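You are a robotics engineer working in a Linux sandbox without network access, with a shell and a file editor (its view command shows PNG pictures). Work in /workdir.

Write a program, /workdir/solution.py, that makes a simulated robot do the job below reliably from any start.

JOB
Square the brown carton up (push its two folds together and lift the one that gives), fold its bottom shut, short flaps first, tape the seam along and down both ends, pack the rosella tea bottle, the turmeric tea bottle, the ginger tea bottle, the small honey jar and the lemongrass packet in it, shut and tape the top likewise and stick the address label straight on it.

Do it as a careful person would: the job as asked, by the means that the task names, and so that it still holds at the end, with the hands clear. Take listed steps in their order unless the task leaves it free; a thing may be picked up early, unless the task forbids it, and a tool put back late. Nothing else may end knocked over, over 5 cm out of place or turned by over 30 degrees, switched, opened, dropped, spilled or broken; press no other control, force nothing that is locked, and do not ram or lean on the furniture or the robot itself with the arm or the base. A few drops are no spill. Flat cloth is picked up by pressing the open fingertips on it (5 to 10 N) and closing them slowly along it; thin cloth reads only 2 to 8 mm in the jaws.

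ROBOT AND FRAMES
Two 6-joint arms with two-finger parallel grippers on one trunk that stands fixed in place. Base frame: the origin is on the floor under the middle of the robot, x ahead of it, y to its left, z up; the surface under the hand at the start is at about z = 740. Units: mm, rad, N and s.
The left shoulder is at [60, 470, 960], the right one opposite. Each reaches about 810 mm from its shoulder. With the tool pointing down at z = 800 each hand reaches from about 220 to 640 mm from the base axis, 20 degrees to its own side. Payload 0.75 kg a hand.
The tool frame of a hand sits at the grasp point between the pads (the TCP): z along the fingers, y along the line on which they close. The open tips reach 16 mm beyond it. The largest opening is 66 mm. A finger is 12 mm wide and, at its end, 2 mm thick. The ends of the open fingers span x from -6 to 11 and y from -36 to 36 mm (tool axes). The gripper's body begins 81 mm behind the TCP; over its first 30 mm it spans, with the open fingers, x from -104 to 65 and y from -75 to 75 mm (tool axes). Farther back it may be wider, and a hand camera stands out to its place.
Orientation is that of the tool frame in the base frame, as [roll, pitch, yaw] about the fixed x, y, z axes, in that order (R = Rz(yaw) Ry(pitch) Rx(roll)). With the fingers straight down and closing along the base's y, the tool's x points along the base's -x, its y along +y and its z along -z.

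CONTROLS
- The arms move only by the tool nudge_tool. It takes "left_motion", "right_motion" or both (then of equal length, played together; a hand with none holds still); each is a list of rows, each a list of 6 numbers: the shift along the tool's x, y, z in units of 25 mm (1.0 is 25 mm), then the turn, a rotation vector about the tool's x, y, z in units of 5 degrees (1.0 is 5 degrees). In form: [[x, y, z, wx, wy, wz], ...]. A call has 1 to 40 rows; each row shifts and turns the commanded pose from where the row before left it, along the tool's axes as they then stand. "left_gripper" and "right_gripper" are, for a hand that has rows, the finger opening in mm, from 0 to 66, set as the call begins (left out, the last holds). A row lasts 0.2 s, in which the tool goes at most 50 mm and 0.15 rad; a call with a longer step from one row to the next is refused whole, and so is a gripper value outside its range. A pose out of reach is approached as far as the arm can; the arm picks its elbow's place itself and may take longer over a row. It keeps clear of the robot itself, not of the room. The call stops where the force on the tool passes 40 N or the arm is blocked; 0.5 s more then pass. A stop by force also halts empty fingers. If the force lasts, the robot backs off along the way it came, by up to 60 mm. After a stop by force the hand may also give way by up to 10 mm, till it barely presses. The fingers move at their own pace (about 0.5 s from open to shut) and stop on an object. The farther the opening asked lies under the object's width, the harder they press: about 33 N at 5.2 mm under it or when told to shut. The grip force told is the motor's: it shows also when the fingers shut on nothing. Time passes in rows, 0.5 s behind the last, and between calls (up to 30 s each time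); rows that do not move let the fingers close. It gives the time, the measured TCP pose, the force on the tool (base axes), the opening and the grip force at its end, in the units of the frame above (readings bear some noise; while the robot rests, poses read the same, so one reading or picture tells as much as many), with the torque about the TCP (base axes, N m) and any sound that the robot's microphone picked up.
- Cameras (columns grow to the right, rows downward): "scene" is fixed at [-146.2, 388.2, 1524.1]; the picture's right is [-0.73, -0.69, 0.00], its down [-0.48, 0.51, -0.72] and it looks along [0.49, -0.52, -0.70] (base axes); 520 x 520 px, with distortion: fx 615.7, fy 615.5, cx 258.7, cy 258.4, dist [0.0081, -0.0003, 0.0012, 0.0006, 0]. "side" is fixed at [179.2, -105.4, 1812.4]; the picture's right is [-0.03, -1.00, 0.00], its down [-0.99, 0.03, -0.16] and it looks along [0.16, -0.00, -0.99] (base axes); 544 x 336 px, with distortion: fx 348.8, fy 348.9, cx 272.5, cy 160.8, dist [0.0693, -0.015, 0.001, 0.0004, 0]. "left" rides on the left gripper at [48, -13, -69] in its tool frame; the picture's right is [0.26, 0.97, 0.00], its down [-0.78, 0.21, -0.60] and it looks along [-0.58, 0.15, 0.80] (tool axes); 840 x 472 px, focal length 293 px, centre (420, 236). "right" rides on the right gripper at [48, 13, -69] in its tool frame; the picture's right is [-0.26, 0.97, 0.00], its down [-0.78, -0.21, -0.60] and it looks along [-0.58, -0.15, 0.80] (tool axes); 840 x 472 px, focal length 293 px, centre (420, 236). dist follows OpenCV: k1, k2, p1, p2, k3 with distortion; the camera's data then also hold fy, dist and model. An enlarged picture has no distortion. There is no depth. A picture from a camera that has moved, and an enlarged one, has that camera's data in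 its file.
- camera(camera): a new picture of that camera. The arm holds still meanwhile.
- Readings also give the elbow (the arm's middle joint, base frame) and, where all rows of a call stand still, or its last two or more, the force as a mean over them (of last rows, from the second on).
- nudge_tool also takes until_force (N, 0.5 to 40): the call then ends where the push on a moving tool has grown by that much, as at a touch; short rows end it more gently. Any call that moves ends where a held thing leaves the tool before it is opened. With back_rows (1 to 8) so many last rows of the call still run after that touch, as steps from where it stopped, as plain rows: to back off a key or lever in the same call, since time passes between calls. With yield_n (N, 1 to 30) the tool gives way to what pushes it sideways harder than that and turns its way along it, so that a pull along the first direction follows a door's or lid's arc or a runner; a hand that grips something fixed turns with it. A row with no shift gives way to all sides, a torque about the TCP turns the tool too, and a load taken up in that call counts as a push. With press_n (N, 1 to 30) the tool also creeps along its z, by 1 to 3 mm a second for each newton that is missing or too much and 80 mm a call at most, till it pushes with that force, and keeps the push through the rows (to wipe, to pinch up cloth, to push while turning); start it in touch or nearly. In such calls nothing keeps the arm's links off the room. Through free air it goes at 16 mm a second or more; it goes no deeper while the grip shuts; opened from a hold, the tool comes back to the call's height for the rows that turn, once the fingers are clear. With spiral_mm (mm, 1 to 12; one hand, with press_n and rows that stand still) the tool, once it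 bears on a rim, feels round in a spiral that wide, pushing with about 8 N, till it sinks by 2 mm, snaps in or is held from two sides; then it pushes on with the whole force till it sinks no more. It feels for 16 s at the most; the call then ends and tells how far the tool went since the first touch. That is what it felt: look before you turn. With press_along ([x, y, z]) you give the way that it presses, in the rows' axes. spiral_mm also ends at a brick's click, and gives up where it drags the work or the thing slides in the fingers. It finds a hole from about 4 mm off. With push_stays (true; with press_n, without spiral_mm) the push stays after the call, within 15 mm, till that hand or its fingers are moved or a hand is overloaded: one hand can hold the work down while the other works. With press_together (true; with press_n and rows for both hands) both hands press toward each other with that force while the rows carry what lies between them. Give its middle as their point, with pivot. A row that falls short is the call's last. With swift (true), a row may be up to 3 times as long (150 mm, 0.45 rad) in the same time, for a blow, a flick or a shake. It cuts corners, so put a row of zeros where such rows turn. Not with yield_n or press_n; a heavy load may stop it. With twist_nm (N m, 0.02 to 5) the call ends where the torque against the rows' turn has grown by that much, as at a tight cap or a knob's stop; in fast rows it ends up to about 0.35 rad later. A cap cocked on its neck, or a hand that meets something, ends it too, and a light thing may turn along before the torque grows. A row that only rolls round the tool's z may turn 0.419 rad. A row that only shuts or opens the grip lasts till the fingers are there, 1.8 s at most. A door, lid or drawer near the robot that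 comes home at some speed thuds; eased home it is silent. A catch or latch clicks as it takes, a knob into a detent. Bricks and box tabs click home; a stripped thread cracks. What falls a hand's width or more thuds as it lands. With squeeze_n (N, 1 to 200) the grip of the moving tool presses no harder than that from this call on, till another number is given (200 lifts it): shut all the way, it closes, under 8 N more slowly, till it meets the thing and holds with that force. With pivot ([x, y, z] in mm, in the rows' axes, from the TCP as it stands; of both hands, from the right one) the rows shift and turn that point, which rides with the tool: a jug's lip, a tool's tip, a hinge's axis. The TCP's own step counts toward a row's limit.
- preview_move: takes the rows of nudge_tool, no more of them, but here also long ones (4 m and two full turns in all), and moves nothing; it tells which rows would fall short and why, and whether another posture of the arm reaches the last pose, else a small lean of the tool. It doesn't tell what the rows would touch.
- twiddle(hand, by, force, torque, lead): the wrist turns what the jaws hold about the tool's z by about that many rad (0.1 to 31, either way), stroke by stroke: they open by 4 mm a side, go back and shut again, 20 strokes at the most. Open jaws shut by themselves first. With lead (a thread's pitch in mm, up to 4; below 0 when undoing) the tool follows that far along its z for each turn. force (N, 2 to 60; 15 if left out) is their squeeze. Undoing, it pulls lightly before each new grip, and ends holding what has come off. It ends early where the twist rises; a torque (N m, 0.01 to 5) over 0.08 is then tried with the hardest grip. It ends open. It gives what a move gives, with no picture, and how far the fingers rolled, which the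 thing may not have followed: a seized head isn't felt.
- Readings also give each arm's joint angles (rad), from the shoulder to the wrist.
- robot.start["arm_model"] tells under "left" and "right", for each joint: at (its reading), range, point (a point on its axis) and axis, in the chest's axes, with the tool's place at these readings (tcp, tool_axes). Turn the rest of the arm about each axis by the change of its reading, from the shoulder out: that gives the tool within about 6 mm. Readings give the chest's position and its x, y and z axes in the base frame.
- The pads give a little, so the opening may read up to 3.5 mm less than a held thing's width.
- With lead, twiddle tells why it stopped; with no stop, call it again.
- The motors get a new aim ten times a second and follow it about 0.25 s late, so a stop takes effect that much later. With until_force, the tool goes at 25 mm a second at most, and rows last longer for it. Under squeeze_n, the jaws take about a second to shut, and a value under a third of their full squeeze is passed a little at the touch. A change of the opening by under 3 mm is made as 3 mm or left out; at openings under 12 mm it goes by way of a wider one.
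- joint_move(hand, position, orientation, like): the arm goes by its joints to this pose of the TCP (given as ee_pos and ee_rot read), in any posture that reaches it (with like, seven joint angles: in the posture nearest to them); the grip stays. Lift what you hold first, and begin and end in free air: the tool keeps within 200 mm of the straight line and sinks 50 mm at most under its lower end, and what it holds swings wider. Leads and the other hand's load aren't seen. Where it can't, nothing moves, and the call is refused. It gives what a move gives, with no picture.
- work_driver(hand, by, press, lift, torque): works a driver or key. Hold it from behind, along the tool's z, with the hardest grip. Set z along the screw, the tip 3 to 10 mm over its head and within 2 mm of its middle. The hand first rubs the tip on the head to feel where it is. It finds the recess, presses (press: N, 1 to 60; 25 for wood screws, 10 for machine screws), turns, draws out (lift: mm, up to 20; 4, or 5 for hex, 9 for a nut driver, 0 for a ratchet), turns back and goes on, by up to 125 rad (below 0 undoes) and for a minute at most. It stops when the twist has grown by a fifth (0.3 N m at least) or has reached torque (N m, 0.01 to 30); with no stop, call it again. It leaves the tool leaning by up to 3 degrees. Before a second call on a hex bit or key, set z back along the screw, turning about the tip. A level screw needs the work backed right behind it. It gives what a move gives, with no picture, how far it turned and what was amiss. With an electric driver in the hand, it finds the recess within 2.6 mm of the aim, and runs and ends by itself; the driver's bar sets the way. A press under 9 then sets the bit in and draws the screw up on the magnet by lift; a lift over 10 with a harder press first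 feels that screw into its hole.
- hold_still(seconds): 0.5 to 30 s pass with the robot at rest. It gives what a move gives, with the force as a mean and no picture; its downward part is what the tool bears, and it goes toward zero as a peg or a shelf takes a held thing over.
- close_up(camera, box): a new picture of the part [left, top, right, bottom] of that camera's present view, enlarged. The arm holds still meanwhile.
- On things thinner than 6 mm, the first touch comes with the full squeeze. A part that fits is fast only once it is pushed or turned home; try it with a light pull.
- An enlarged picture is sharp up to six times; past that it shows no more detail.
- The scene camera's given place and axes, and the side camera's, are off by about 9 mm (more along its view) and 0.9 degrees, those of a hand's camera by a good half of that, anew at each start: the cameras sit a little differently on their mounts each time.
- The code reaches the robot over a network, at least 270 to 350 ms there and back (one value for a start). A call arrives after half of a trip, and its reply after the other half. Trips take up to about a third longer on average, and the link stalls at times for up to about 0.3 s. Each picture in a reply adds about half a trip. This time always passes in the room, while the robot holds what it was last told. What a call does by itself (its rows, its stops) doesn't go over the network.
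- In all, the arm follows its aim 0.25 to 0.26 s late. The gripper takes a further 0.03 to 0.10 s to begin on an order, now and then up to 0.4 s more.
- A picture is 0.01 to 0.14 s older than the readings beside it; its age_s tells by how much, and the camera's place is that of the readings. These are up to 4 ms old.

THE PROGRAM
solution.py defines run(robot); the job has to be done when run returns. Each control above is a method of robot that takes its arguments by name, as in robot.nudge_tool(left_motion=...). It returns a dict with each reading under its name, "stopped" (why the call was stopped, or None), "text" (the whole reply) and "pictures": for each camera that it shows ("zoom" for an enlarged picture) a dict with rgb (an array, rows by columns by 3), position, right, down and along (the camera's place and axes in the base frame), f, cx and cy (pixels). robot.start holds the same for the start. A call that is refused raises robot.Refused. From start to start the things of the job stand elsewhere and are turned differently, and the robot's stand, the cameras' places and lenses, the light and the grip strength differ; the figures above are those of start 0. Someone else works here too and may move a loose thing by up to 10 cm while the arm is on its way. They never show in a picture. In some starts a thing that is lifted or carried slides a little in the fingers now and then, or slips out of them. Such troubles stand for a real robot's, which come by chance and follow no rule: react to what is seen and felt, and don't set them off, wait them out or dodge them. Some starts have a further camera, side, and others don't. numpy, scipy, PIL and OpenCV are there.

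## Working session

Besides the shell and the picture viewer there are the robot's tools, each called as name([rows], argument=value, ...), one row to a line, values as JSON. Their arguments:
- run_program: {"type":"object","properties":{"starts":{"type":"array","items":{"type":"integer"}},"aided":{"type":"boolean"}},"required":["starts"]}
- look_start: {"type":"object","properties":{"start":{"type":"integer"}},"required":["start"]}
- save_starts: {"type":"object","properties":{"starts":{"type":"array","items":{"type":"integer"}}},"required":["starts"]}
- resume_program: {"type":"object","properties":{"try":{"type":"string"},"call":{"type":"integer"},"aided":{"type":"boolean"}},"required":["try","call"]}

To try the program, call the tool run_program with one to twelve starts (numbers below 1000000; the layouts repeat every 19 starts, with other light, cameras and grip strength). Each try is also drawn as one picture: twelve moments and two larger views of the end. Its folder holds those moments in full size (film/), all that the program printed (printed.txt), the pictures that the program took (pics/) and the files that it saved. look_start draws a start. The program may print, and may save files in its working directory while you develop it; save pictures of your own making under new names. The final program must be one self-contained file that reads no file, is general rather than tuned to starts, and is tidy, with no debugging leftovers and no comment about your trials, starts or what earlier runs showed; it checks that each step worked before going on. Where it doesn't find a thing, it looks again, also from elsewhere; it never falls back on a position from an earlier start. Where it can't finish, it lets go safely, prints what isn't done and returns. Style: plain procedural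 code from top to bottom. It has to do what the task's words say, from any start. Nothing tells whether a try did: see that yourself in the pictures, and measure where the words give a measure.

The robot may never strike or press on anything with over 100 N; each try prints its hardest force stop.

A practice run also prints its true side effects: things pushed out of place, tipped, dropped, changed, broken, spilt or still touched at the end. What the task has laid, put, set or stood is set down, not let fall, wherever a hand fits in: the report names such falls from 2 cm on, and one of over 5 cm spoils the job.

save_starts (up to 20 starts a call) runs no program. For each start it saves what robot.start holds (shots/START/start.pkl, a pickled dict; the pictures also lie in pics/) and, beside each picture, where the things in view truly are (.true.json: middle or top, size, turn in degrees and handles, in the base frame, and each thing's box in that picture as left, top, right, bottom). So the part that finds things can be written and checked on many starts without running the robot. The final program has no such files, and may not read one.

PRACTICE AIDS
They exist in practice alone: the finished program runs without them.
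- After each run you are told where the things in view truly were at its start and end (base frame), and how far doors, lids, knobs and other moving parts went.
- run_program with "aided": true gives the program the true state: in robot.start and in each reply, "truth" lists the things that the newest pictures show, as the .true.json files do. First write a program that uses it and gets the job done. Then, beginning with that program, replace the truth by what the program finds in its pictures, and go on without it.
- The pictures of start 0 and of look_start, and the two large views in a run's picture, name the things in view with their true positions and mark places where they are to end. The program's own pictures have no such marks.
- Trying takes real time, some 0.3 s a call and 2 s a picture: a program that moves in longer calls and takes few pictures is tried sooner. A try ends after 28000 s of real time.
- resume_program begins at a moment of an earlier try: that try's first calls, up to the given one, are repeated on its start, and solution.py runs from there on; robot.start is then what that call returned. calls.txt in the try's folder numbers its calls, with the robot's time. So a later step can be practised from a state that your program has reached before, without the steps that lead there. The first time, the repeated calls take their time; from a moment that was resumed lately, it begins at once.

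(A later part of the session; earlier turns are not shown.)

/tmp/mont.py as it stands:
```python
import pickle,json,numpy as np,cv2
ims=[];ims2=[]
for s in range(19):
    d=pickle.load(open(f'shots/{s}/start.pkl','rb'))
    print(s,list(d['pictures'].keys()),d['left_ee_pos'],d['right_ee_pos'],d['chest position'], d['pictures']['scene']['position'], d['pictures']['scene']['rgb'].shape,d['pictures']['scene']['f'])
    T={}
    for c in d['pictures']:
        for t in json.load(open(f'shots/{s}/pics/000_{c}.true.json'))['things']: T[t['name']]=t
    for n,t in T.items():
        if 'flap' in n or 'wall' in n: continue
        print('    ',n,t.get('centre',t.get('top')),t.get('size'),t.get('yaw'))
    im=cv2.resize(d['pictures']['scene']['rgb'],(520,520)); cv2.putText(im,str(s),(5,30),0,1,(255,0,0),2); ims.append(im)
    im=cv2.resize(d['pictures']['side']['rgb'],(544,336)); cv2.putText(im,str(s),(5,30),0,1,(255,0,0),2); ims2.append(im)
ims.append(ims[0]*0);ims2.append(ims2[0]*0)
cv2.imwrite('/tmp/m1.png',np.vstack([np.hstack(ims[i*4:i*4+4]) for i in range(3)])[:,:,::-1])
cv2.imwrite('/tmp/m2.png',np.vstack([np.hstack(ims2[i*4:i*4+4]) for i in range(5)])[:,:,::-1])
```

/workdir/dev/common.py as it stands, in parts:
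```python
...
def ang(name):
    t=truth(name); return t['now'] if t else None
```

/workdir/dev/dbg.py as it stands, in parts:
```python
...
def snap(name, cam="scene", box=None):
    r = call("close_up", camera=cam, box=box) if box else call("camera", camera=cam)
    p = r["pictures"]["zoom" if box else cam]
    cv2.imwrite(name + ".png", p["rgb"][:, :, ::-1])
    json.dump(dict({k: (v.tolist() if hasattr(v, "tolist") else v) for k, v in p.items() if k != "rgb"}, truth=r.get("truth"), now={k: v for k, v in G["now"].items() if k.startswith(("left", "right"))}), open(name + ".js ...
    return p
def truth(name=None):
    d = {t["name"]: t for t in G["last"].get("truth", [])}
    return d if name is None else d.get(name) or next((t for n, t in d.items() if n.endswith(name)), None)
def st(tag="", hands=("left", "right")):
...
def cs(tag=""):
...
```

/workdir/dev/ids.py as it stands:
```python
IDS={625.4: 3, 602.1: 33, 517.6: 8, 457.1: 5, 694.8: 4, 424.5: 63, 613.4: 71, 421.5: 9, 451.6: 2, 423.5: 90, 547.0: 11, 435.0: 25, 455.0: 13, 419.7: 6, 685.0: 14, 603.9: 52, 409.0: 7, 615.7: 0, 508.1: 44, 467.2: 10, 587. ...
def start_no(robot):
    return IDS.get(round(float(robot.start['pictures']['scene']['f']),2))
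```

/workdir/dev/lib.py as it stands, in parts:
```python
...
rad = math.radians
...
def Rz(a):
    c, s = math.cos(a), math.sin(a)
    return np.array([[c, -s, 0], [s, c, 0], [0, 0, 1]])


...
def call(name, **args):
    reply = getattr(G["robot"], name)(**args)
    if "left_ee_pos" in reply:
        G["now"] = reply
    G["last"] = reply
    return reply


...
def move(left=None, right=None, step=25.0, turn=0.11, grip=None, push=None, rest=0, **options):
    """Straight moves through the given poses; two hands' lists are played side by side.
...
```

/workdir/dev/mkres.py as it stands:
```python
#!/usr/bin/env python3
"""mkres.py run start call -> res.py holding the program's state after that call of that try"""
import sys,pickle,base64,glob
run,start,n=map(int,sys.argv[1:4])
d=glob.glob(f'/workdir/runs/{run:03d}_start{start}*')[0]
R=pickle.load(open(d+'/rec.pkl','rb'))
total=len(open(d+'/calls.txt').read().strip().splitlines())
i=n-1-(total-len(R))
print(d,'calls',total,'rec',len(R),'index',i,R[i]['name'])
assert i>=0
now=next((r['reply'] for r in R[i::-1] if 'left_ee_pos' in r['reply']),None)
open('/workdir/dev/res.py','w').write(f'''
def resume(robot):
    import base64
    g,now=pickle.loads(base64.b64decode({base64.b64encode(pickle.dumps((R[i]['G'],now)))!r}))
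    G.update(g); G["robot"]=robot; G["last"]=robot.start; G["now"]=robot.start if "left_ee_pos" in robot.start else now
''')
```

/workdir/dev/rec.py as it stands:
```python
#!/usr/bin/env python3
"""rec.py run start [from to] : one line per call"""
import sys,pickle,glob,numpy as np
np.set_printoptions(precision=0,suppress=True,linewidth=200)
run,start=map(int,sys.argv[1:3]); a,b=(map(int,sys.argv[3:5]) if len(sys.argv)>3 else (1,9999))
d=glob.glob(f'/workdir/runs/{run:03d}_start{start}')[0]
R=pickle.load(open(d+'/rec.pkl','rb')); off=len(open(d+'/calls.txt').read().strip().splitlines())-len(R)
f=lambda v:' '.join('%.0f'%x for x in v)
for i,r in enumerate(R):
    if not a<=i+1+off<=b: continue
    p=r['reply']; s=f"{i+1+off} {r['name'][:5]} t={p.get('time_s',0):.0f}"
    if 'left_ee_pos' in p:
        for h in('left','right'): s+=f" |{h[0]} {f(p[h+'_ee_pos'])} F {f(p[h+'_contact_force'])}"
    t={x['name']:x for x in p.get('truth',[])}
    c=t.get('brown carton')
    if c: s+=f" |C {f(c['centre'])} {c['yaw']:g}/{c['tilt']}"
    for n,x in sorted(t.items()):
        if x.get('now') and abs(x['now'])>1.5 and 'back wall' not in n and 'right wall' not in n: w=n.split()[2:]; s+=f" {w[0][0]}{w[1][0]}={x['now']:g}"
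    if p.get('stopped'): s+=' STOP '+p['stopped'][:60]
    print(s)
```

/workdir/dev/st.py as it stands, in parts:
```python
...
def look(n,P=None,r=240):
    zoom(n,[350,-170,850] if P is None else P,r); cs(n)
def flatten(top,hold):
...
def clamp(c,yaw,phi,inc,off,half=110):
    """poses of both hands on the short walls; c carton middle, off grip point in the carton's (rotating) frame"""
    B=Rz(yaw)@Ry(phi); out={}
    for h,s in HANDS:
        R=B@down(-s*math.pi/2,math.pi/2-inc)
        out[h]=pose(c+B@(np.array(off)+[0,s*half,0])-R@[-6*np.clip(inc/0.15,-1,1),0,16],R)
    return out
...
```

run_program(starts=[14,33,52,71], aided=true)

```text
start 14: the program ran to its end; ended at 102 s after 51 calls; force stops 1, the hardest at 49 N; side effects: none; picture: runs/027_start14/film.png
truly, at the start (base frame, mm): brown carton middle [363.0, -75.0, 742.0], turned -90.0 degrees; rosella tea bottle middle [421.0, 278.0, 795.0], turned 113.0 degrees; brown carton inside top [303.0, -75.0, 818.0], turned -90.0 degrees; turmeric tea bottle middle [247.0, 180.0, 795.0], turned -92.0 degrees; ginger tea bottle middle [251.0, 255.0, 795.0], turned -106.0 degrees; small honey jar middle [316.0, 140.0, 772.0], turned 88.0 degrees; lemongrass packet middle [334.0, 259.0, 770.0], turned 87.0 degrees; address label middle [478.0, 175.0, 815.0], turned -90.0 degrees; brown carton left wall middle [363.0, -40.0, 748.0], turned to 2.0 degrees (shut 90.0, open 0.0); brown carton left bottom flap middle [263.0, -40.0, 748.0], turned to 0.0 degrees (shut 90.0, open 0.0); brown carton front bottom flap middle [259.0, -75.0, 742.0], turned to 0.0 degrees (shut 90.0, open 0.0); brown carton left top flap middle [463.0, -40.0, 748.0], turned to 0.0 degrees (shut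 90.0, open 0.0); brown carton front top flap middle [467.0, -75.0, 742.0], turned to 0.0 degrees (shut 90.0, open 0.0); brown carton back wall middle [363.0, -225.0, 751.0], turned to 178.0 degrees (shut 90.0, open 0.0); brown carton back bottom flap middle [259.0, -225.0, 751.0], turned to 0.0 degrees (shut 90.0, open 0.0); brown carton back top flap middle [467.0, -225.0, 751.0], turned to 0.0 degrees (shut 90.0, open 0.0)
truly, at the end (base frame, mm): brown carton middle [375.0, -98.0, 742.0], turned -97.0 degrees; rosella tea bottle middle [421.0, 278.0, 795.0], turned 113.0 degrees; brown carton inside top [315.0, -91.0, 818.0], turned -97.0 degrees; turmeric tea bottle middle [247.0, 180.0, 795.0], turned -92.0 degrees; ginger tea bottle middle [251.0, 255.0, 795.0], turned -106.0 degrees; small honey jar middle [316.0, 140.0, 772.0], turned 88.0 degrees; lemongrass packet middle [334.0, 259.0, 770.0], turned 87.0 degrees; address label middle [478.0, 175.0, 815.0], turned -90.0 degrees; brown carton back bottom flap middle [262.0, -164.0, 873.0], turned to 0.1 degrees (shut 90.0, open 0.0); brown carton back wall middle [365.0, -177.0, 873.0], turned to 122.1 degrees (shut 90.0, open 0.0); brown carton right bottom flap middle [257.0, -236.0, 806.0], turned to 0.0 degrees (shut 90.0, open 0.0); brown carton right wall middle [357.0, -248.0, 806.0], turned to 57.9 degrees (shut 90.0, open 0.0); brown carton back top flap middle [468.0, -189.0, 873.0], turned to 0.1 degrees (shut 90.0, open 0.0); brown carton left bottom flap middle [284.0, -14.0, 808.0], turned to 0.0 degrees (shut 90.0, open 0.0); brown carton left wall middle [383.0, -26.0, 808.0], turned to 57.9 degrees (shut 90.0, open 0.0); brown carton right top flap middle [456.0, -260.0, 806.0], turned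 to 0.0 degrees (shut 90.0, open 0.0)
truly, parts that move: brown carton left wall turns from 90 (shut) to 0 (open) degrees: 2 at the start, 2 to 132.3 on the way, 57.9 at the end; brown carton left bottom flap turns from 90 (shut) to 0 (open) degrees: 0 at the start, 0 to 0 on the way, 0 at the end; brown carton front bottom flap turns from 90 (shut) to 0 (open) degrees: 0 at the start, 0 to 0.1 on the way, 0.1 at the end; brown carton left top flap turns from 90 (shut) to 0 (open) degrees: 0 at the start, 0 to 0 on the way, 0 at the end; brown carton front top flap turns from 90 (shut) to 0 (open) degrees: 0 at the start, 0 to 0 on the way, 0 at the end; brown carton back wall turns from 90 (shut) to 0 (open) degrees: 178 at the start, 47.7 to 178 on the way, 122.1 at the end; brown carton back bottom flap turns from 90 (shut) to 0 (open) degrees: 0 at the start, 0 to 0.1 on the way, 0.1 at the end; brown carton back top flap turns from 90 (shut) to 0 (open) degrees: 0 at the start, 0 to 0.1 on the way, 0.1 at the end

start 33: the program ran to its end; ended at 108 s after 50 calls; force stops 1, the hardest at 49 N; side effects: none; picture: runs/027_start33/film.png
truly, at the start (base frame, mm): brown carton middle [363.0, -75.0, 742.0], turned -90.0 degrees; rosella tea bottle middle [421.0, 278.0, 795.0], turned 113.0 degrees; brown carton inside top [303.0, -75.0, 818.0], turned -90.0 degrees; turmeric tea bottle middle [247.0, 180.0, 795.0], turned -92.0 degrees; ginger tea bottle middle [251.0, 255.0, 795.0], turned -106.0 degrees; small honey jar middle [316.0, 140.0, 772.0], turned 88.0 degrees; lemongrass packet middle [334.0, 259.0, 770.0], turned 87.0 degrees; address label middle [478.0, 175.0, 815.0], turned -90.0 degrees; brown carton left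 wall middle [363.0, -40.0, 748.0], turned to 2.0 degrees (shut 90.0, open 0.0); brown carton left bottom flap middle [263.0, -40.0, 748.0], turned to 0.0 degrees (shut 90.0, open 0.0); brown carton front bottom flap middle [259.0, -75.0, 742.0], turned to 0.0 degrees (shut 90.0, open 0.0); brown carton left top flap middle [463.0, -40.0, 748.0], turned to 0.0 degrees (shut 90.0, open 0.0); brown carton front top flap middle [467.0, -75.0, 742.0], turned to 0.0 degrees (shut 90.0, open 0.0); brown carton back wall middle [363.0, -225.0, 751.0], turned to 178.0 degrees (shut 90.0, open 0.0); brown carton back bottom flap middle [259.0, -225.0, 751.0], turned to 0.0 degrees (shut 90.0, open 0.0); label feeder middle [504.0, 175.0, 777.0], turned -90.0 degrees
truly, at the end (base frame, mm): brown carton middle [381.0, -100.0, 742.0], turned -97.0 degrees; rosella tea bottle middle [421.0, 278.0, 795.0], turned 113.0 degrees; brown carton inside top [322.0, -93.0, 819.0], turned -97.0 degrees; turmeric tea bottle middle [247.0, 180.0, 795.0], turned -92.0 degrees; ginger tea bottle middle [251.0, 255.0, 795.0], turned -106.0 degrees; small honey jar middle [316.0, 140.0, 772.0], turned 88.0 degrees; lemongrass packet middle [334.0, 259.0, 770.0], turned 87.0 degrees; address label middle [478.0, 175.0, 815.0], turned -90.0 degrees; brown carton back bottom flap middle [269.0, -163.0, 875.0], turned to 0.1 degrees (shut 90.0, open 0.0); brown carton back wall middle [372.0, -175.0, 875.0], turned to 120.2 degrees (shut 90.0, open 0.0); brown carton right bottom flap middle [264.0, -236.0, 807.0], turned to -0.0 degrees (shut 90.0, open 0.0); brown carton back top flap middle [475.0, -187.0, 875.0], turned to 0.1 degrees (shut 90.0, open 0.0); brown carton left bottom flap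 middle [291.0, -15.0, 809.0], turned to 0.0 degrees (shut 90.0, open 0.0); brown carton left wall middle [390.0, -27.0, 809.0], turned to 59.8 degrees (shut 90.0, open 0.0); brown carton right top flap middle [463.0, -260.0, 807.0], turned to 0.0 degrees (shut 90.0, open 0.0); brown carton left top flap middle [489.0, -38.0, 809.0], turned to 0.0 degrees (shut 90.0, open 0.0)
truly, parts that move: brown carton left wall turns from 90 (shut) to 0 (open) degrees: 2 at the start, 2 to 131.3 on the way, 59.8 at the end; brown carton left bottom flap turns from 90 (shut) to 0 (open) degrees: 0 at the start, 0 to 0 on the way, 0 at the end; brown carton front bottom flap turns from 90 (shut) to 0 (open) degrees: 0 at the start, 0 to 0 on the way, -0 at the end; brown carton left top flap turns from 90 (shut) to 0 (open) degrees: 0 at the start, 0 to 0 on the way, 0 at the end; brown carton front top flap turns from 90 (shut) to 0 (open) degrees: 0 at the start, 0 to 0 on the way, 0 at the end; brown carton back wall turns from 90 (shut) to 0 (open) degrees: 178 at the start, 48.7 to 178 on the way, 120.2 at the end; brown carton back bottom flap turns from 90 (shut) to 0 (open) degrees: 0 at the start, 0 to 0.1 on the way, 0.1 at the end; brown carton back top flap turns from 90 (shut) to 0 (open) degrees: 0 at the start, 0 to 0.1 on the way, 0.1 at the end

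start 52: the program ran to its end; ended at 127 s after 52 calls; force stops 1, the hardest at 49 N; side effects: none; picture: runs/027_start52/film.png
truly, at the start (base frame, mm): brown carton middle [363.0, -75.0, 742.0], turned -90.0 degrees; rosella tea bottle middle [421.0, 278.0, 795.0], turned 113.0 degrees; brown carton inside top [303.0, -75.0, 818.0], turned -90.0 degrees; turmeric tea bottle middle [247.0, 180.0, 795.0], turned -92.0 degrees; ginger tea bottle middle [251.0, 255.0, 795.0], turned -106.0 degrees; small honey jar middle [316.0, 140.0, 772.0], turned 88.0 degrees; lemongrass packet middle [334.0, 259.0, 770.0], turned 87.0 degrees; address label middle [478.0, 175.0, 815.0], turned -90.0 degrees; brown carton left wall middle [363.0, -40.0, 748.0], turned to 2.0 degrees (shut 90.0, open 0.0); brown carton left bottom flap middle [263.0, -40.0, 748.0], turned to 0.0 degrees (shut 90.0, open 0.0); brown carton front bottom flap middle [259.0, -75.0, 742.0], turned to 0.0 degrees (shut 90.0, open 0.0); brown carton back wall middle [363.0, -225.0, 751.0], turned to 178.0 degrees (shut 90.0, open 0.0); brown carton left top flap middle [463.0, -40.0, 748.0], turned to 0.0 degrees (shut 90.0, open 0.0); brown carton front top flap middle [467.0, -75.0, 742.0], turned to 0.0 degrees (shut 90.0, open 0.0); brown carton back bottom flap middle [259.0, -225.0, 751.0], turned to 0.0 degrees (shut 90.0, open 0.0); brown carton right wall middle [363.0, -260.0, 744.0], turned to 2.0 degrees (shut 90.0, open 0.0)
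truly, at the end (base frame, mm): brown carton middle [379.0, -99.0, 742.0], turned -98.0 degrees; rosella tea bottle middle [421.0, 278.0, 795.0], turned 113.0 degrees; brown carton inside top [320.0, -91.0, 818.0], turned -98.0 degrees; turmeric tea bottle middle [247.0, 180.0, 795.0], turned -92.0 degrees; ginger tea bottle middle [251.0, 255.0, 795.0], turned -106.0 degrees; small honey jar middle [316.0, 140.0, 772.0], turned 88.0 degrees; lemongrass packet middle [334.0, 259.0, 770.0], turned 87.0 degrees; address label middle [478.0, 175.0, 815.0], turned -90.0 degrees; brown carton back bottom flap middle [264.0, -170.0, 868.0], turned to 0.1 degrees (shut 90.0, open 0.0); brown carton back wall middle [366.0, -184.0, 868.0], turned to 125.2 degrees (shut 90.0, open 0.0); brown carton right bottom flap middle [258.0, -238.0, 804.0], turned to 0.0 degrees (shut 90.0, open 0.0); brown carton right wall middle [357.0, -252.0, 804.0], turned to 54.8 degrees (shut 90.0, open 0.0); brown carton back top flap middle [469.0, -199.0, 868.0], turned to 0.1 degrees (shut 90.0, open 0.0); brown carton left bottom flap middle [289.0, -17.0, 806.0], turned to 0.0 degrees (shut 90.0, open 0.0); brown carton left wall middle [388.0, -31.0, 806.0], turned to 54.8 degrees (shut 90.0, open 0.0); brown carton right top flap middle [456.0, -266.0, 804.0], turned to 0.0 degrees (shut 90.0, open 0.0)
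truly, parts that move: brown carton left wall turns from 90 (shut) to 0 (open) degrees: 2 at the start, 2 to 125.5 on the way, 54.8 at the end; brown carton left bottom flap turns from 90 (shut) to 0 (open) degrees: 0 at the start, 0 to 0 on the way, 0 at the end; brown carton front bottom flap turns from 90 (shut) to 0 (open) degrees: 0 at the start, 0 to 0 on the way, 0 at the end; brown carton back wall turns from 90 (shut) to 0 (open) degrees: 178 at the start, 54.5 to 178 on the way, 125.2 at the end; brown carton left top flap turns from 90 (shut) to 0 (open) degrees: 0 at the start, 0 to 0 on the way, 0 at the end; brown carton front top flap turns from 90 (shut) to 0 (open) degrees: 0 at the start, 0 to 0 on the way, 0 at the end; brown carton back bottom flap turns from 90 (shut) to 0 (open) degrees: 0 at the start, 0 to 0.1 on the way, 0.1 at the end; brown carton right wall turns from 90 (shut) to 0 (open) degrees: 2 at the start, 2 to 125.5 on the way, 54.8 at the end

start 71: the program ran to its end; ended at 144 s after 52 calls; force stops 1, the hardest at 45 N; side effects: none; picture: runs/027_start71/film.png
truly, at the start (base frame, mm): brown carton middle [363.0, -75.0, 742.0], turned -90.0 degrees; rosella tea bottle middle [421.0, 278.0, 795.0], turned 113.0 degrees; brown carton inside top [303.0, -75.0, 818.0], turned -90.0 degrees; turmeric tea bottle middle [247.0, 180.0, 795.0], turned -92.0 degrees; ginger tea bottle middle [251.0, 255.0, 795.0], turned -106.0 degrees; small honey jar middle [316.0, 140.0, 772.0], turned 88.0 degrees; lemongrass packet middle [334.0, 259.0, 770.0], turned 87.0 degrees; address label middle [478.0, 175.0, 815.0], turned -90.0 degrees; brown carton left wall middle [363.0, -40.0, 748.0], turned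 to 2.0 degrees (shut 90.0, open 0.0); brown carton left bottom flap middle [263.0, -40.0, 748.0], turned to 0.0 degrees (shut 90.0, open 0.0); brown carton front bottom flap middle [259.0, -75.0, 742.0], turned to 0.0 degrees (shut 90.0, open 0.0); brown carton back wall middle [363.0, -225.0, 751.0], turned to 178.0 degrees (shut 90.0, open 0.0); brown carton left top flap middle [463.0, -40.0, 748.0], turned to 0.0 degrees (shut 90.0, open 0.0); brown carton back bottom flap middle [259.0, -225.0, 751.0], turned to 0.0 degrees (shut 90.0, open 0.0); brown carton front top flap middle [467.0, -75.0, 742.0], turned to 0.0 degrees (shut 90.0, open 0.0); brown carton back top flap middle [467.0, -225.0, 751.0], turned to 0.0 degrees (shut 90.0, open 0.0)
truly, at the end (base frame, mm): brown carton middle [372.0, -101.0, 742.0], turned -97.0 degrees; rosella tea bottle middle [421.0, 278.0, 795.0], turned 113.0 degrees; brown carton inside top [313.0, -94.0, 818.0], turned -97.0 degrees; turmeric tea bottle middle [247.0, 180.0, 795.0], turned -92.0 degrees; ginger tea bottle middle [251.0, 255.0, 795.0], turned -106.0 degrees; small honey jar middle [316.0, 140.0, 772.0], turned 88.0 degrees; lemongrass packet middle [334.0, 259.0, 770.0], turned 87.0 degrees; address label middle [478.0, 175.0, 815.0], turned -90.0 degrees; brown carton back bottom flap middle [258.0, -177.0, 865.0], turned to 0.1 degrees (shut 90.0, open 0.0); brown carton back wall middle [361.0, -190.0, 866.0], turned to 126.9 degrees (shut 90.0, open 0.0); brown carton right bottom flap middle [254.0, -244.0, 802.0], turned to 0.0 degrees (shut 90.0, open 0.0); brown carton back top flap middle [464.0, -203.0, 865.0], turned to 0.1 degrees (shut 90.0, open 0.0); brown carton left bottom flap middle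 [281.0, -23.0, 805.0], turned to 0.0 degrees (shut 90.0, open 0.0); brown carton left wall middle [380.0, -35.0, 805.0], turned to 53.1 degrees (shut 90.0, open 0.0); brown carton left top flap middle [479.0, -47.0, 805.0], turned to 0.0 degrees (shut 90.0, open 0.0); brown carton front bottom flap middle [269.0, -88.0, 742.0], turned to 0.0 degrees (shut 90.0, open 0.0)
truly, parts that move: brown carton left wall turns from 90 (shut) to 0 (open) degrees: 2 at the start, 2 to 123.5 on the way, 53.1 at the end; brown carton left bottom flap turns from 90 (shut) to 0 (open) degrees: 0 at the start, 0 to 0 on the way, 0 at the end; brown carton front bottom flap turns from 90 (shut) to 0 (open) degrees: 0 at the start, 0 to 0 on the way, 0 at the end; brown carton back wall turns from 90 (shut) to 0 (open) degrees: 178 at the start, 56.5 to 178 on the way, 126.9 at the end; brown carton left top flap turns from 90 (shut) to 0 (open) degrees: 0 at the start, 0 to 0 on the way, 0 at the end; brown carton back bottom flap turns from 90 (shut) to 0 (open) degrees: 0 at the start, 0 to 0.1 on the way, 0.1 at the end; brown carton front top flap turns from 90 (shut) to 0 (open) degrees: 0 at the start, 0 to 0 on the way, 0 at the end; brown carton back top flap turns from 90 (shut) to 0 (open) degrees: 0 at the start, 0 to 0.1 on the way, 0.1 at the end
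```

```bash
cd /workdir/dev; ./log 27 33 | cut -c1-230 | tail -32; for s in 14 52 71; do ./log 27 $s | grep -E "^(held|z1)"; done; ./mont.py -c 4 -w 400 -s 33 'z*' 'film/0[4-9]*' 'film/1*'
```

```text
 C=[366 -200 742] -95/0 bb=0.1 bt=0.1 lw=111
100 t=57 |r [360 -307 904] e=[-1.3 -0.7 -0.3] F=[7 2 -3] g=0
 C=[366 -200 742] -95/0 bb=0.1 bt=0.1 lw=95.9
88 t=59 |r [361 -338 907] e=[-0.1 -0.4 0.1] F=[6 2 -2] g=0
 C=[366 -200 742] -95/0 bb=0.1 bt=0.1 lw=86.8
z1 C=[366 -200 742] -95/0 bb=0.1 bt=0.1 lw=86.7
near t=67 |l [361 -74 828] e=[-0.7 -0.1 -1.3] F=[-6 8 4] g=66 |r [340 -334 830] e=[0.1 -1.6 0.4] F=[5 -2 -5] g=66
clamp t=69 |l [345 -88 831] e=[-16.6 -11. 1.7] F=[-4 7 3] g=66 |r [337 -323 830] e=[-2.9 6.1 0.5] F=[3 -3 -4] g=66
 C=[368 -184 753] -96/6 bb=0.1 lw=67.5
turned t=76 |l [324 -44 943] e=[-16.5 -10.5 2.6] F=[6 -7 -6] g=66 |r [334 -277 940] e=[-6.4 9.2 -0.4] F=[0 0 3] g=66
z2 C=[366 -136 742] -97/0 bb=0.1 bt=0.1 lw=79
down t=78 |l [325 -45 917] e=[0. 0. 0.] F=[5 -6 -3] g=66 |r [334 -279 937] e=[0. 0. 0.] F=[0 -2 3] g=65 STOP stopped in row 5 (right hand): the force on the tool passed its limit at 49 N (the reading
 C=[366 -136 742] -97/0 bb=0.1 bt=0.1 lw=79.1
z3 C=[381 -101 756] -97/8 bb=0.1 bt=0.1 lw=52.8
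{'name': 'brown carton', 'centre': [381.0, -101.0, 756.0], 'size': [220.0, 131.0, 4.0], 'yaw': -97.0, 'tilt': 8, 'foot_top_z': [740.0, 772.0]} {'name': 'brown carton inside', 'top': [321.0, -104.0, 832.0], 'size': [208.0, 138.0], 
s0 t=85 |l [339 46 1007] e=[-0.4 0.2 11.5] F=[1 0 -4] g=0 |r [303 -253 996] e=[0. 0.6 0.7] F=[0 -1 -4] g=0
 C=[381 -100 742] -97/0 bb=0.1 bt=0.1 lw=59.8
s0 t=87 |l [334 24 1006] e=[-2. 1.5 10.4] F=[-6 6 -1] g=0 |r [306 -230 995] e=[0.1 0.6 -0.4] F=[-4 -2 -2] g=0
 C=[381 -100 742] -97/0 bb=0.1 bt=0.1 lw=59.8
s30 t=89 |l [328 -5 1003] e=[-5.4 -0.8 9.2] F=[-5 7 -2] g=0 |r [308 -201 993] e=[-1. 3. -0.7] F=[-4 -3 -1] g=0
 C=[381 -100 742] -97/0 bb=0.1 bt=0.1 lw=59.8
s60 t=90 |l [325 -24 984] e=[-6.3 -0.6 3.6] F=[-5 8 -2] g=0 |r [309 -184 975] e=[-2.2 0.7 -4.9] F=[-3 -3 0] g=0
 C=[381 -100 742] -97/0 bb=0.1 bt=0.1 lw=59.8
s90 t=92 |l [327 -28 963] e=[-3. 4.3 -0.3] F=[-2 4 1] g=0 |r [312 -178 957] e=[-0.1 -2. -5.6] F=[0 0 3] g=0
 C=[381 -100 742] -97/0 bb=0.1 bt=0.1 lw=59.8
s135 t=94 |l [336 -20 940] e=[5.9 7.5 5.9] F=[8 -12 0] g=0 |r [314 -185 929] e=[2.4 -4.7 -4.6] F=[0 1 4] g=0
 C=[381 -100 742] -97/0 bb=0.1 bt=0.1 lw=59.8
z4 C=[381 -100 742] -97/0 bb=0.1 bt=0.1 lw=59.8
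held C=[381 -100 742] -97/0 bb=0.1 bt=0.1 lw=59.8
s80 t=105 |l [329 -31 982] e=[-1.1 1. 13.] F=[2 -3 -4] g=0 |r [312 -176 969] e=[0.2 0.5 0.] F=[1 1 -4] g=0
 C=[381 -100 742] -97/0 bb=0.1 bt=0.1 lw=59.8
z5 C=[381 -100 742] -97/0 bb=0.1 bt=0.1 lw=59.8
held C=[360 -214 742] -95/0 bb=0.1 bt=0.1 lw=132.3
z1 C=[364 -203 742] -94/0 bb=0.1 bt=0.1 lw=84.9 rw=84.9
held C=[375 -98 742] -97/0 bb=0.1 bt=0.1 lw=57.9 rw=57.9
held C=[362 -192 742] -97/0 bb=0.1 bt=0.1 lw=125.5 rw=125.5
z1 C=[365 -180 742] -97/0 bt=0.1 lw=80 rw=80
held C=[379 -99 742] -98/0 bb=0.1 bt=0.1 lw=54.8 rw=54.8
held C=[360 -218 742] -94/0 bb=0.1 bt=0.1 lw=123.5
z1 C=[361 -219 742] -94/0 bb=0.1 bt=0.1 lw=77.7
held C=[372 -101 742] -97/0 bb=0.1 bt=0.1 lw=53.1
['/workdir/runs/027_start33'] 13
```

View /tmp/a.png

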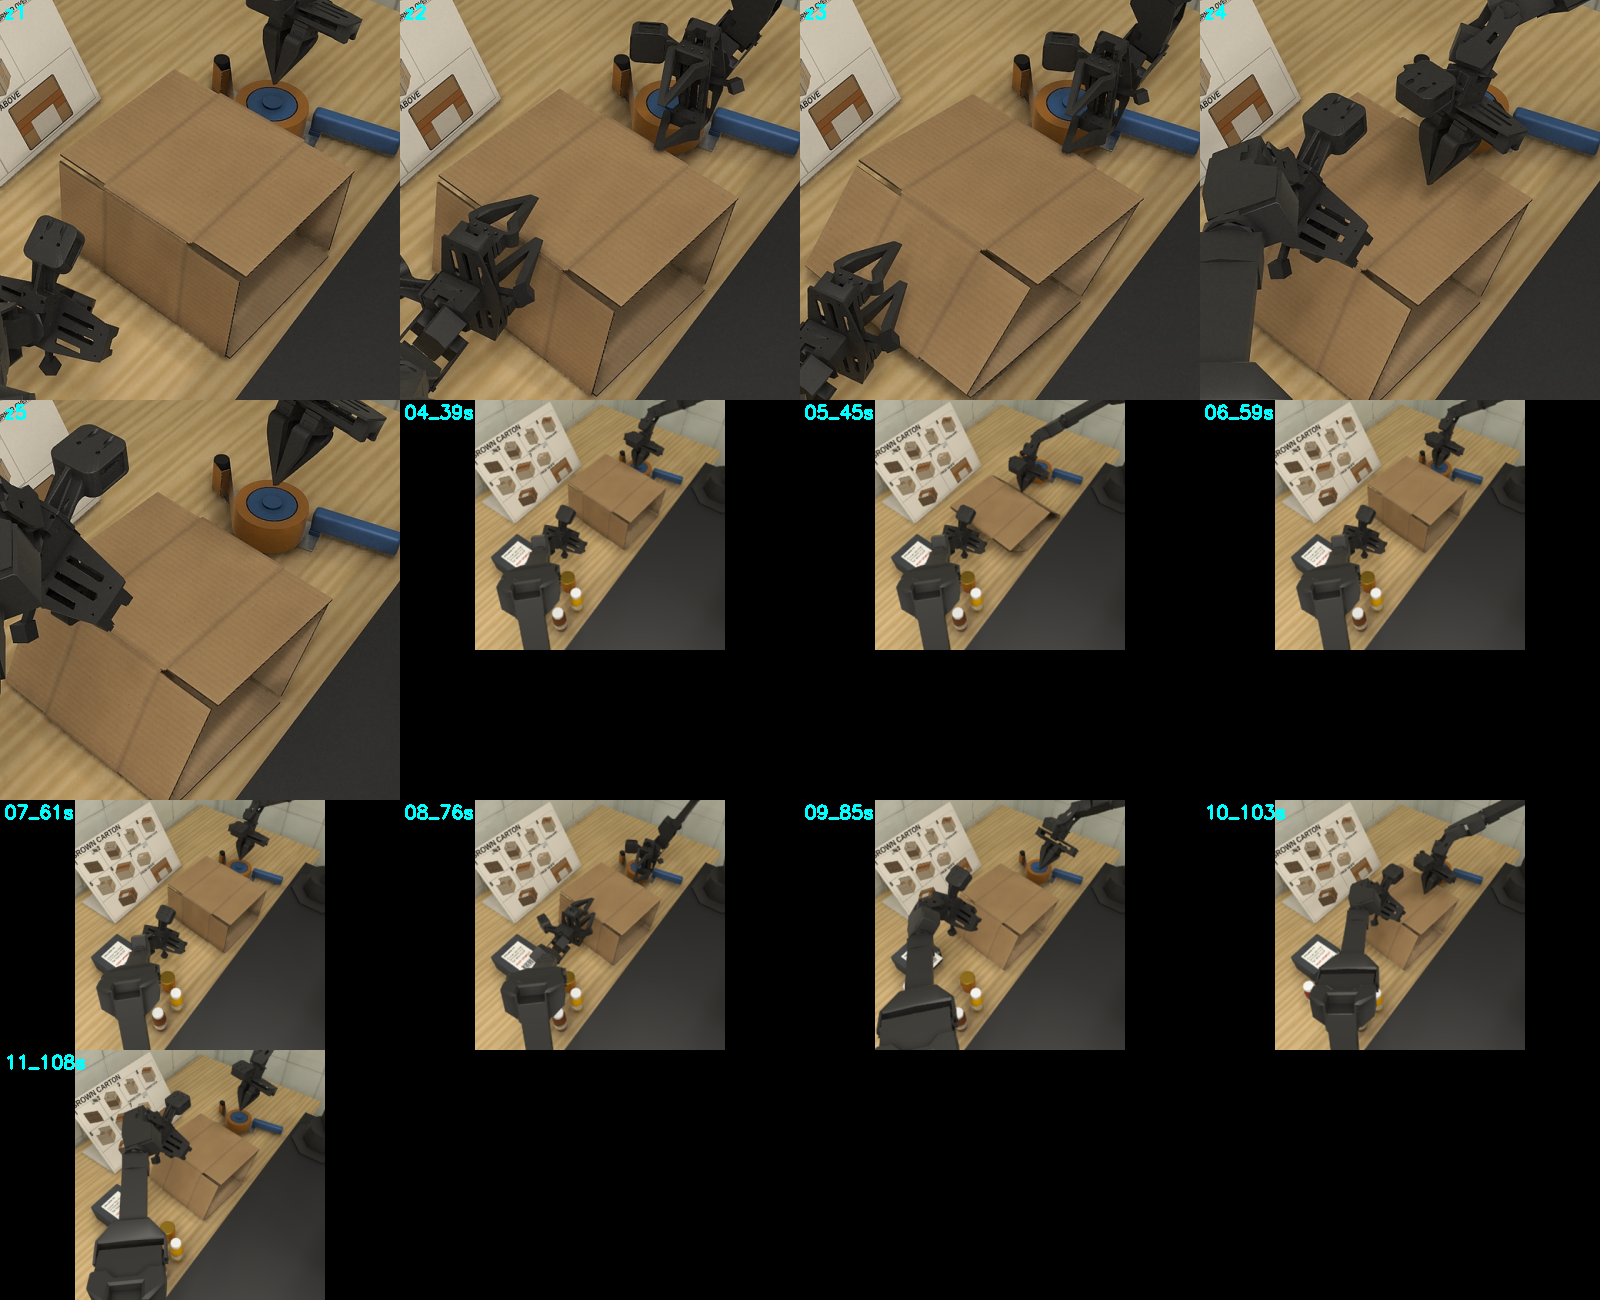

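```bash
cd /workdir/dev
./rec.py 27 14 24 36; ./rec.py 27 52 28 36;  ./rec.py 27 71 28 36; cat ../runs/027_start33/calls.txt | sed -n 26,34p | cut -c1-150
```

```text
24 nudge t=48 |l 364 -4 820 F 6 -7 -5 |r 358 -240 865 F -4 -3 2 |C 360 -214 742 -95/0 lw=132.3
25 hold_ t=51 |l 364 -4 820 F 5 -8 -6 |r 358 -240 865 F -3 -4 3 |C 360 -214 742 -95/0 lw=132.3
26 nudge t=53 |l 364 -4 820 F 6 -8 -5 |r 359 -270 891 F 6 3 -3 |C 364 -203 742 -94/0 lw=112.5
27 nudge t=55 |l 364 -4 820 F 6 -7 -6 |r 360 -308 906 F 6 3 -1 |C 364 -203 742 -94/0 lw=96.9
28 nudge t=57 |l 364 -4 820 F 6 -7 -7 |r 360 -337 909 F 6 2 -2 |C 364 -203 742 -94/0 lw=85.2
29 nudge t=59 |l 364 -4 820 F 6 -7 -5 |r 359 -361 933 F 1 0 -4 |C 364 -203 742 -94/0 lw=84.9
30 camer t=0 |C 364 -203 742 -94/0 lw=84.9
31 close t=0 |C 364 -203 742 -94/0 lw=84.9
32 nudge t=62 |l 359 -51 941 F -0 -0 -6 |r 336 -366 937 F 2 0 2 |C 364 -203 742 -94/0 lw=84.9
33 nudge t=64 |l 359 -52 828 F -2 4 2 |r 338 -365 831 F -1 -0 2 |C 364 -203 742 -94/0 lw=84.9
34 nudge t=66 |l 356 -79 829 F -5 6 4 |r 339 -338 830 F 5 -2 -5 |C 364 -203 742 -94/0 lw=84.9
35 nudge t=68 |l 340 -93 832 F -6 9 4 |r 337 -329 831 F 3 -4 -3 |C 365 -185 751 -95/5 lw=65.6
36 nudge t=74 |l 324 -44 942 F 6 -6 -4 |r 334 -277 939 F 0 -0 2 |C 360 -135 742 -97/0 lw=79.1
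28 nudge t=68 |l 366 -6 821 F 6 -7 -5 |r 358 -308 903 F 6 2 -2 |C 365 -180 742 -97/0 lw=87.5
29 nudge t=70 |l 366 -6 821 F 6 -8 -5 |r 358 -339 906 F 6 3 -3 |C 365 -180 742 -97/0 lw=80
30 nudge t=72 |l 366 -6 821 F 6 -7 -5 |r 359 -363 930 F 1 2 -5 |C 365 -180 742 -97/0 lw=80
31 camer t=0 |C 365 -180 742 -97/0 lw=80
32 close t=0 |C 365 -180 742 -97/0 lw=80
33 nudge t=75 |l 368 -35 940 F -0 -0 -5 |r 329 -347 939 F 6 -0 -2 |C 365 -180 742 -97/0 lw=80
34 nudge t=77 |l 369 -34 828 F -1 3 2 |r 328 -346 830 F -2 -0 3 |C 365 -180 742 -97/0 lw=80
35 nudge t=78 |l 363 -62 828 F -7 8 2 |r 332 -321 829 F -1 -1 2 |C 365 -180 742 -97/0 lw=80
36 nudge t=80 |l 347 -77 831 F -5 8 4 |r 328 -311 828 F -3 -3 0 |C 364 -169 750 -98/4 lw=65.7
28 nudge t=76 |l 365 -5 820 F 6 -7 -5 |r 363 -306 906 F 7 2 -1 |C 361 -219 742 -94/0 lw=102.1
29 nudge t=77 |l 365 -5 820 F 6 -7 -5 |r 363 -338 909 F 6 3 -3 |C 361 -219 742 -94/0 lw=89.5
30 nudge t=79 |l 365 -5 820 F 6 -7 -6 |r 363 -363 933 F 0 0 -5 |C 361 -219 742 -94/0 lw=77.7
31 camer t=0 |C 361 -219 742 -94/0 lw=77.7
32 close t=0 |C 361 -219 742 -94/0 lw=77.7
33 nudge t=82 |l 356 -78 940 F -0 -0 -5 |r 334 -391 939 F 1 0 2 |C 361 -219 742 -94/0 lw=77.7
34 nudge t=84 |l 355 -78 829 F -2 3 3 |r 334 -391 829 F -2 -0 3 |C 361 -219 742 -94/0 lw=77.7
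35 nudge t=86 |l 353 -104 829 F -6 8 4 |r 337 -364 830 F 4 -1 -4 |C 361 -219 742 -94/0 lw=77.7
36 nudge t=88 |l 336 -119 833 F -4 8 4 |r 334 -354 830 F 3 -3 -5 |C 360 -208 750 -95/4 lw=65.3
26 57.2 s nudge_tool
27 58.8 s nudge_tool
28 60.6 s nudge_tool
29 60.9 s camera
30 61.5 s close_up
31 63.9 s nudge_tool
32 65.7 s nudge_tool
33 67.3 s nudge_tool
34 69.2 s nudge_tool
```

```bash
cd /workdir/dev; ./mkres.py 27 14 33; cat > e12.py <<'E'
def run(robot):
    resume(robot)
    t=truth('brown carton'); yaw=rad(t['yaw']+90); th=rad(ang('left wall') or 90)
    c=np.array(t['centre'])+Rz(yaw)@[0,-75*math.cos(th),73]
    off=[-15,0,10]; inc=rad(35)
    for half in (116,113,111,109,107,105,103,100):
        move(**clamp(c,yaw,0,inc,off,half),step=6); st(f'{half}'); cs()
        if half in (109,105): call('hold_still',seconds=4); cs('  wait')
    look('z1',c,170); snap('l','left'); snap('r','right')
    move(**clamp(c,yaw,0,inc,off,130),step=6); cs()
E
./build.sh ids.py common.py sq.py st.py res.py e12.py
```

```text
/workdir/runs/027_start14 calls 51 rec 51 index 32 nudge_tool
```

resume_program(try="027_start14", call=33, aided=true)

```text
start 14: the program ran to its end; ended at 87 s after 15 calls; force stops 0; side effects: none; picture: runs/028_start14/film.png
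truly, at the start (base frame, mm): brown carton middle [363.0, -75.0, 742.0], turned -90.0 degrees; rosella tea bottle middle [421.0, 278.0, 795.0], turned 113.0 degrees; brown carton inside top [303.0, -75.0, 818.0], turned -90.0 degrees; turmeric tea bottle middle [247.0, 180.0, 795.0], turned -92.0 degrees; ginger tea bottle middle [251.0, 255.0, 795.0], turned -106.0 degrees; small honey jar middle [316.0, 140.0, 772.0], turned 88.0 degrees; lemongrass packet middle [334.0, 259.0, 770.0], turned 87.0 degrees; address label middle [478.0, 175.0, 815.0], turned -90.0 degrees; brown carton left wall middle [363.0, -40.0, 748.0], turned to 2.0 degrees (shut 90.0, open 0.0); brown carton left bottom flap middle [263.0, -40.0, 748.0], turned to 0.0 degrees (shut 90.0, open 0.0); brown carton front bottom flap middle [259.0, -75.0, 742.0], turned to 0.0 degrees (shut 90.0, open 0.0); brown carton left top flap middle [463.0, -40.0, 748.0], turned to 0.0 degrees (shut 90.0, open 0.0); brown carton front top flap middle [467.0, -75.0, 742.0], turned to 0.0 degrees (shut 90.0, open 0.0); brown carton back wall middle [363.0, -225.0, 751.0], turned to 178.0 degrees (shut 90.0, open 0.0); brown carton back bottom flap middle [259.0, -225.0, 751.0], turned to 0.0 degrees (shut 90.0, open 0.0); brown carton back top flap middle [467.0, -225.0, 751.0], turned to 0.0 degrees (shut 90.0, open 0.0)
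truly, at the end (base frame, mm): brown carton middle [364.0, -186.0, 742.0], turned -96.0 degrees; rosella tea bottle middle [421.0, 278.0, 795.0], turned 113.0 degrees; turmeric tea bottle middle [247.0, 180.0, 795.0], turned -92.0 degrees; ginger tea bottle middle [251.0, 255.0, 795.0], turned -106.0 degrees; small honey jar middle [316.0, 140.0, 772.0], turned 88.0 degrees; lemongrass packet middle [334.0, 259.0, 770.0], turned 87.0 degrees; address label middle [478.0, 175.0, 815.0], turned -90.0 degrees; brown carton right wall middle [349.0, -317.0, 815.0], turned to 74.4 degrees (shut 90.0, open 0.0); brown carton left wall middle [374.0, -94.0, 816.0], turned to 74.4 degrees (shut 90.0, open 0.0); brown carton right bottom flap middle [250.0, -306.0, 815.0], turned to -0.0 degrees (shut 90.0, open 0.0); brown carton left top flap middle [473.0, -105.0, 816.0], turned to 0.0 degrees (shut 90.0, open 0.0); brown carton left bottom flap middle [274.0, -83.0, 816.0], turned to 0.0 degrees (shut 90.0, open 0.0); brown carton right top flap middle [449.0, -327.0, 815.0], turned to -0.0 degrees (shut 90.0, open 0.0); blue tape gun middle [372.0, -471.0, 769.0], turned 10.0 degrees; brown carton back wall middle [359.0, -225.0, 890.0], turned to 105.6 degrees (shut 90.0, open 0.0); brown carton back bottom flap middle [256.0, -214.0, 890.0], turned to 0.1 degrees (shut 90.0, open 0.0)
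truly, parts that move: brown carton left wall turns from 90 (shut) to 0 (open) degrees: 2 at the start, 2 to 132.3 on the way, 74.4 at the end; brown carton left bottom flap turns from 90 (shut) to 0 (open) degrees: 0 at the start, 0 to 0 on the way, 0 at the end; brown carton front bottom flap turns from 90 (shut) to 0 (open) degrees: 0 at the start, 0 to 0 on the way, 0 at the end; brown carton left top flap turns from 90 (shut) to 0 (open) degrees: 0 at the start, 0 to 0 on the way, 0 at the end; brown carton front top flap turns from 90 (shut) to 0 (open) degrees: 0 at the start, 0 to 0 on the way, 0 at the end; brown carton back wall turns from 90 (shut) to 0 (open) degrees: 178 at the start, 47.7 to 178 on the way, 105.6 at the end; brown carton back bottom flap turns from 90 (shut) to 0 (open) degrees: 0 at the start, 0 to 0.1 on the way, 0.1 at the end; brown carton back top flap turns from 90 (shut) to 0 (open) degrees: 0 at the start, 0 to 0.1 on the way, 0.1 at the end
```

```bash
cd /workdir/dev; ./log | cut -c1-200; ./mont.py -c 3 -w 530 z1 l r
```

```text
## /workdir/runs/028_start14
116 t=66 |l [356 -76 829] e=[-1.4 0.8 -0.5] F=[-4 6 3] g=66 |r [339 -341 830] e=[-0.4 -0.6 0.9] F=[4 -2 -6] g=66
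 C=[364 -203 742] -94/0 bb=0.1 bt=0.1 lw=84.9
113 t=67 |l [358 -78 828] e=[-0.1 1.4 -1.4] F=[-5 7 3] g=66 |r [340 -338 830] e=[0.3 -0.6 0.8] F=[4 -2 -4] g=66
 C=[364 -203 742] -94/0 bb=0.1 bt=0.1 lw=84.9
111 t=68 |l [358 -80 828] e=[0.1 1.1 -1.6] F=[-5 8 4] g=66 |r [340 -337 830] e=[0.2 -1.1 0.9] F=[3 -1 -4] g=66
 C=[364 -203 742] -94/0 bb=0.1 bt=0.1 lw=84.9
109 t=69 |l [357 -82 828] e=[-0.5 1.1 -1.6] F=[-5 8 3] g=66 |r [340 -335 830] e=[-0.1 -1. 0.7] F=[4 -1 -5] g=66
 C=[364 -203 742] -94/0 bb=0.1 bt=0.1 lw=84.9
 wait C=[364 -203 742] -94/0 bb=0.1 bt=0.1 lw=84.9
107 t=75 |l [357 -84 828] e=[-0.1 1.3 -1.8] F=[-6 8 4] g=66 |r [340 -334 830] e=[0. -2.3 0.9] F=[4 -2 -4] g=66
 C=[364 -202 742] -94/0 bb=0.1 bt=0.1 lw=84.9
105 t=76 |l [358 -86 827] e=[1. 1.6 -2.4] F=[-5 10 4] g=66 |r [341 -333 830] e=[0.9 -3.1 0.6] F=[3 -3 -4] g=66
 C=[363 -201 742] -95/0 bb=0.1 bt=0.1 lw=84.2
 wait C=[363 -201 742] -95/0 bb=0.1 bt=0.1 lw=84.1
103 t=82 |l [360 -86 827] e=[3.4 3.1 -2.3] F=[-6 11 3] g=66 |r [342 -332 829] e=[1.4 -4.5 0.1] F=[2 -3 -2] g=66
 C=[362 -198 742] -96/0 bb=0.1 bt=0.1 lw=82.3
100 t=83 |l [363 -87 828] e=[6.5 5.2 -1.4] F=[-6 10 4] g=66 |r [342 -330 829] e=[1.5 -5.4 0.1] F=[2 -5 -4] g=66
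 C=[363 -192 745] -96/2 bb=0.1 bt=0.1 lw=76.3
z1 C=[363 -189 745] -96/1 bb=0.1 lw=74.5 rw=74.5
 C=[364 -186 742] -96/0 bb=0.1 lw=74.4 rw=74.4
['/workdir/runs/028_start14'] 3
```

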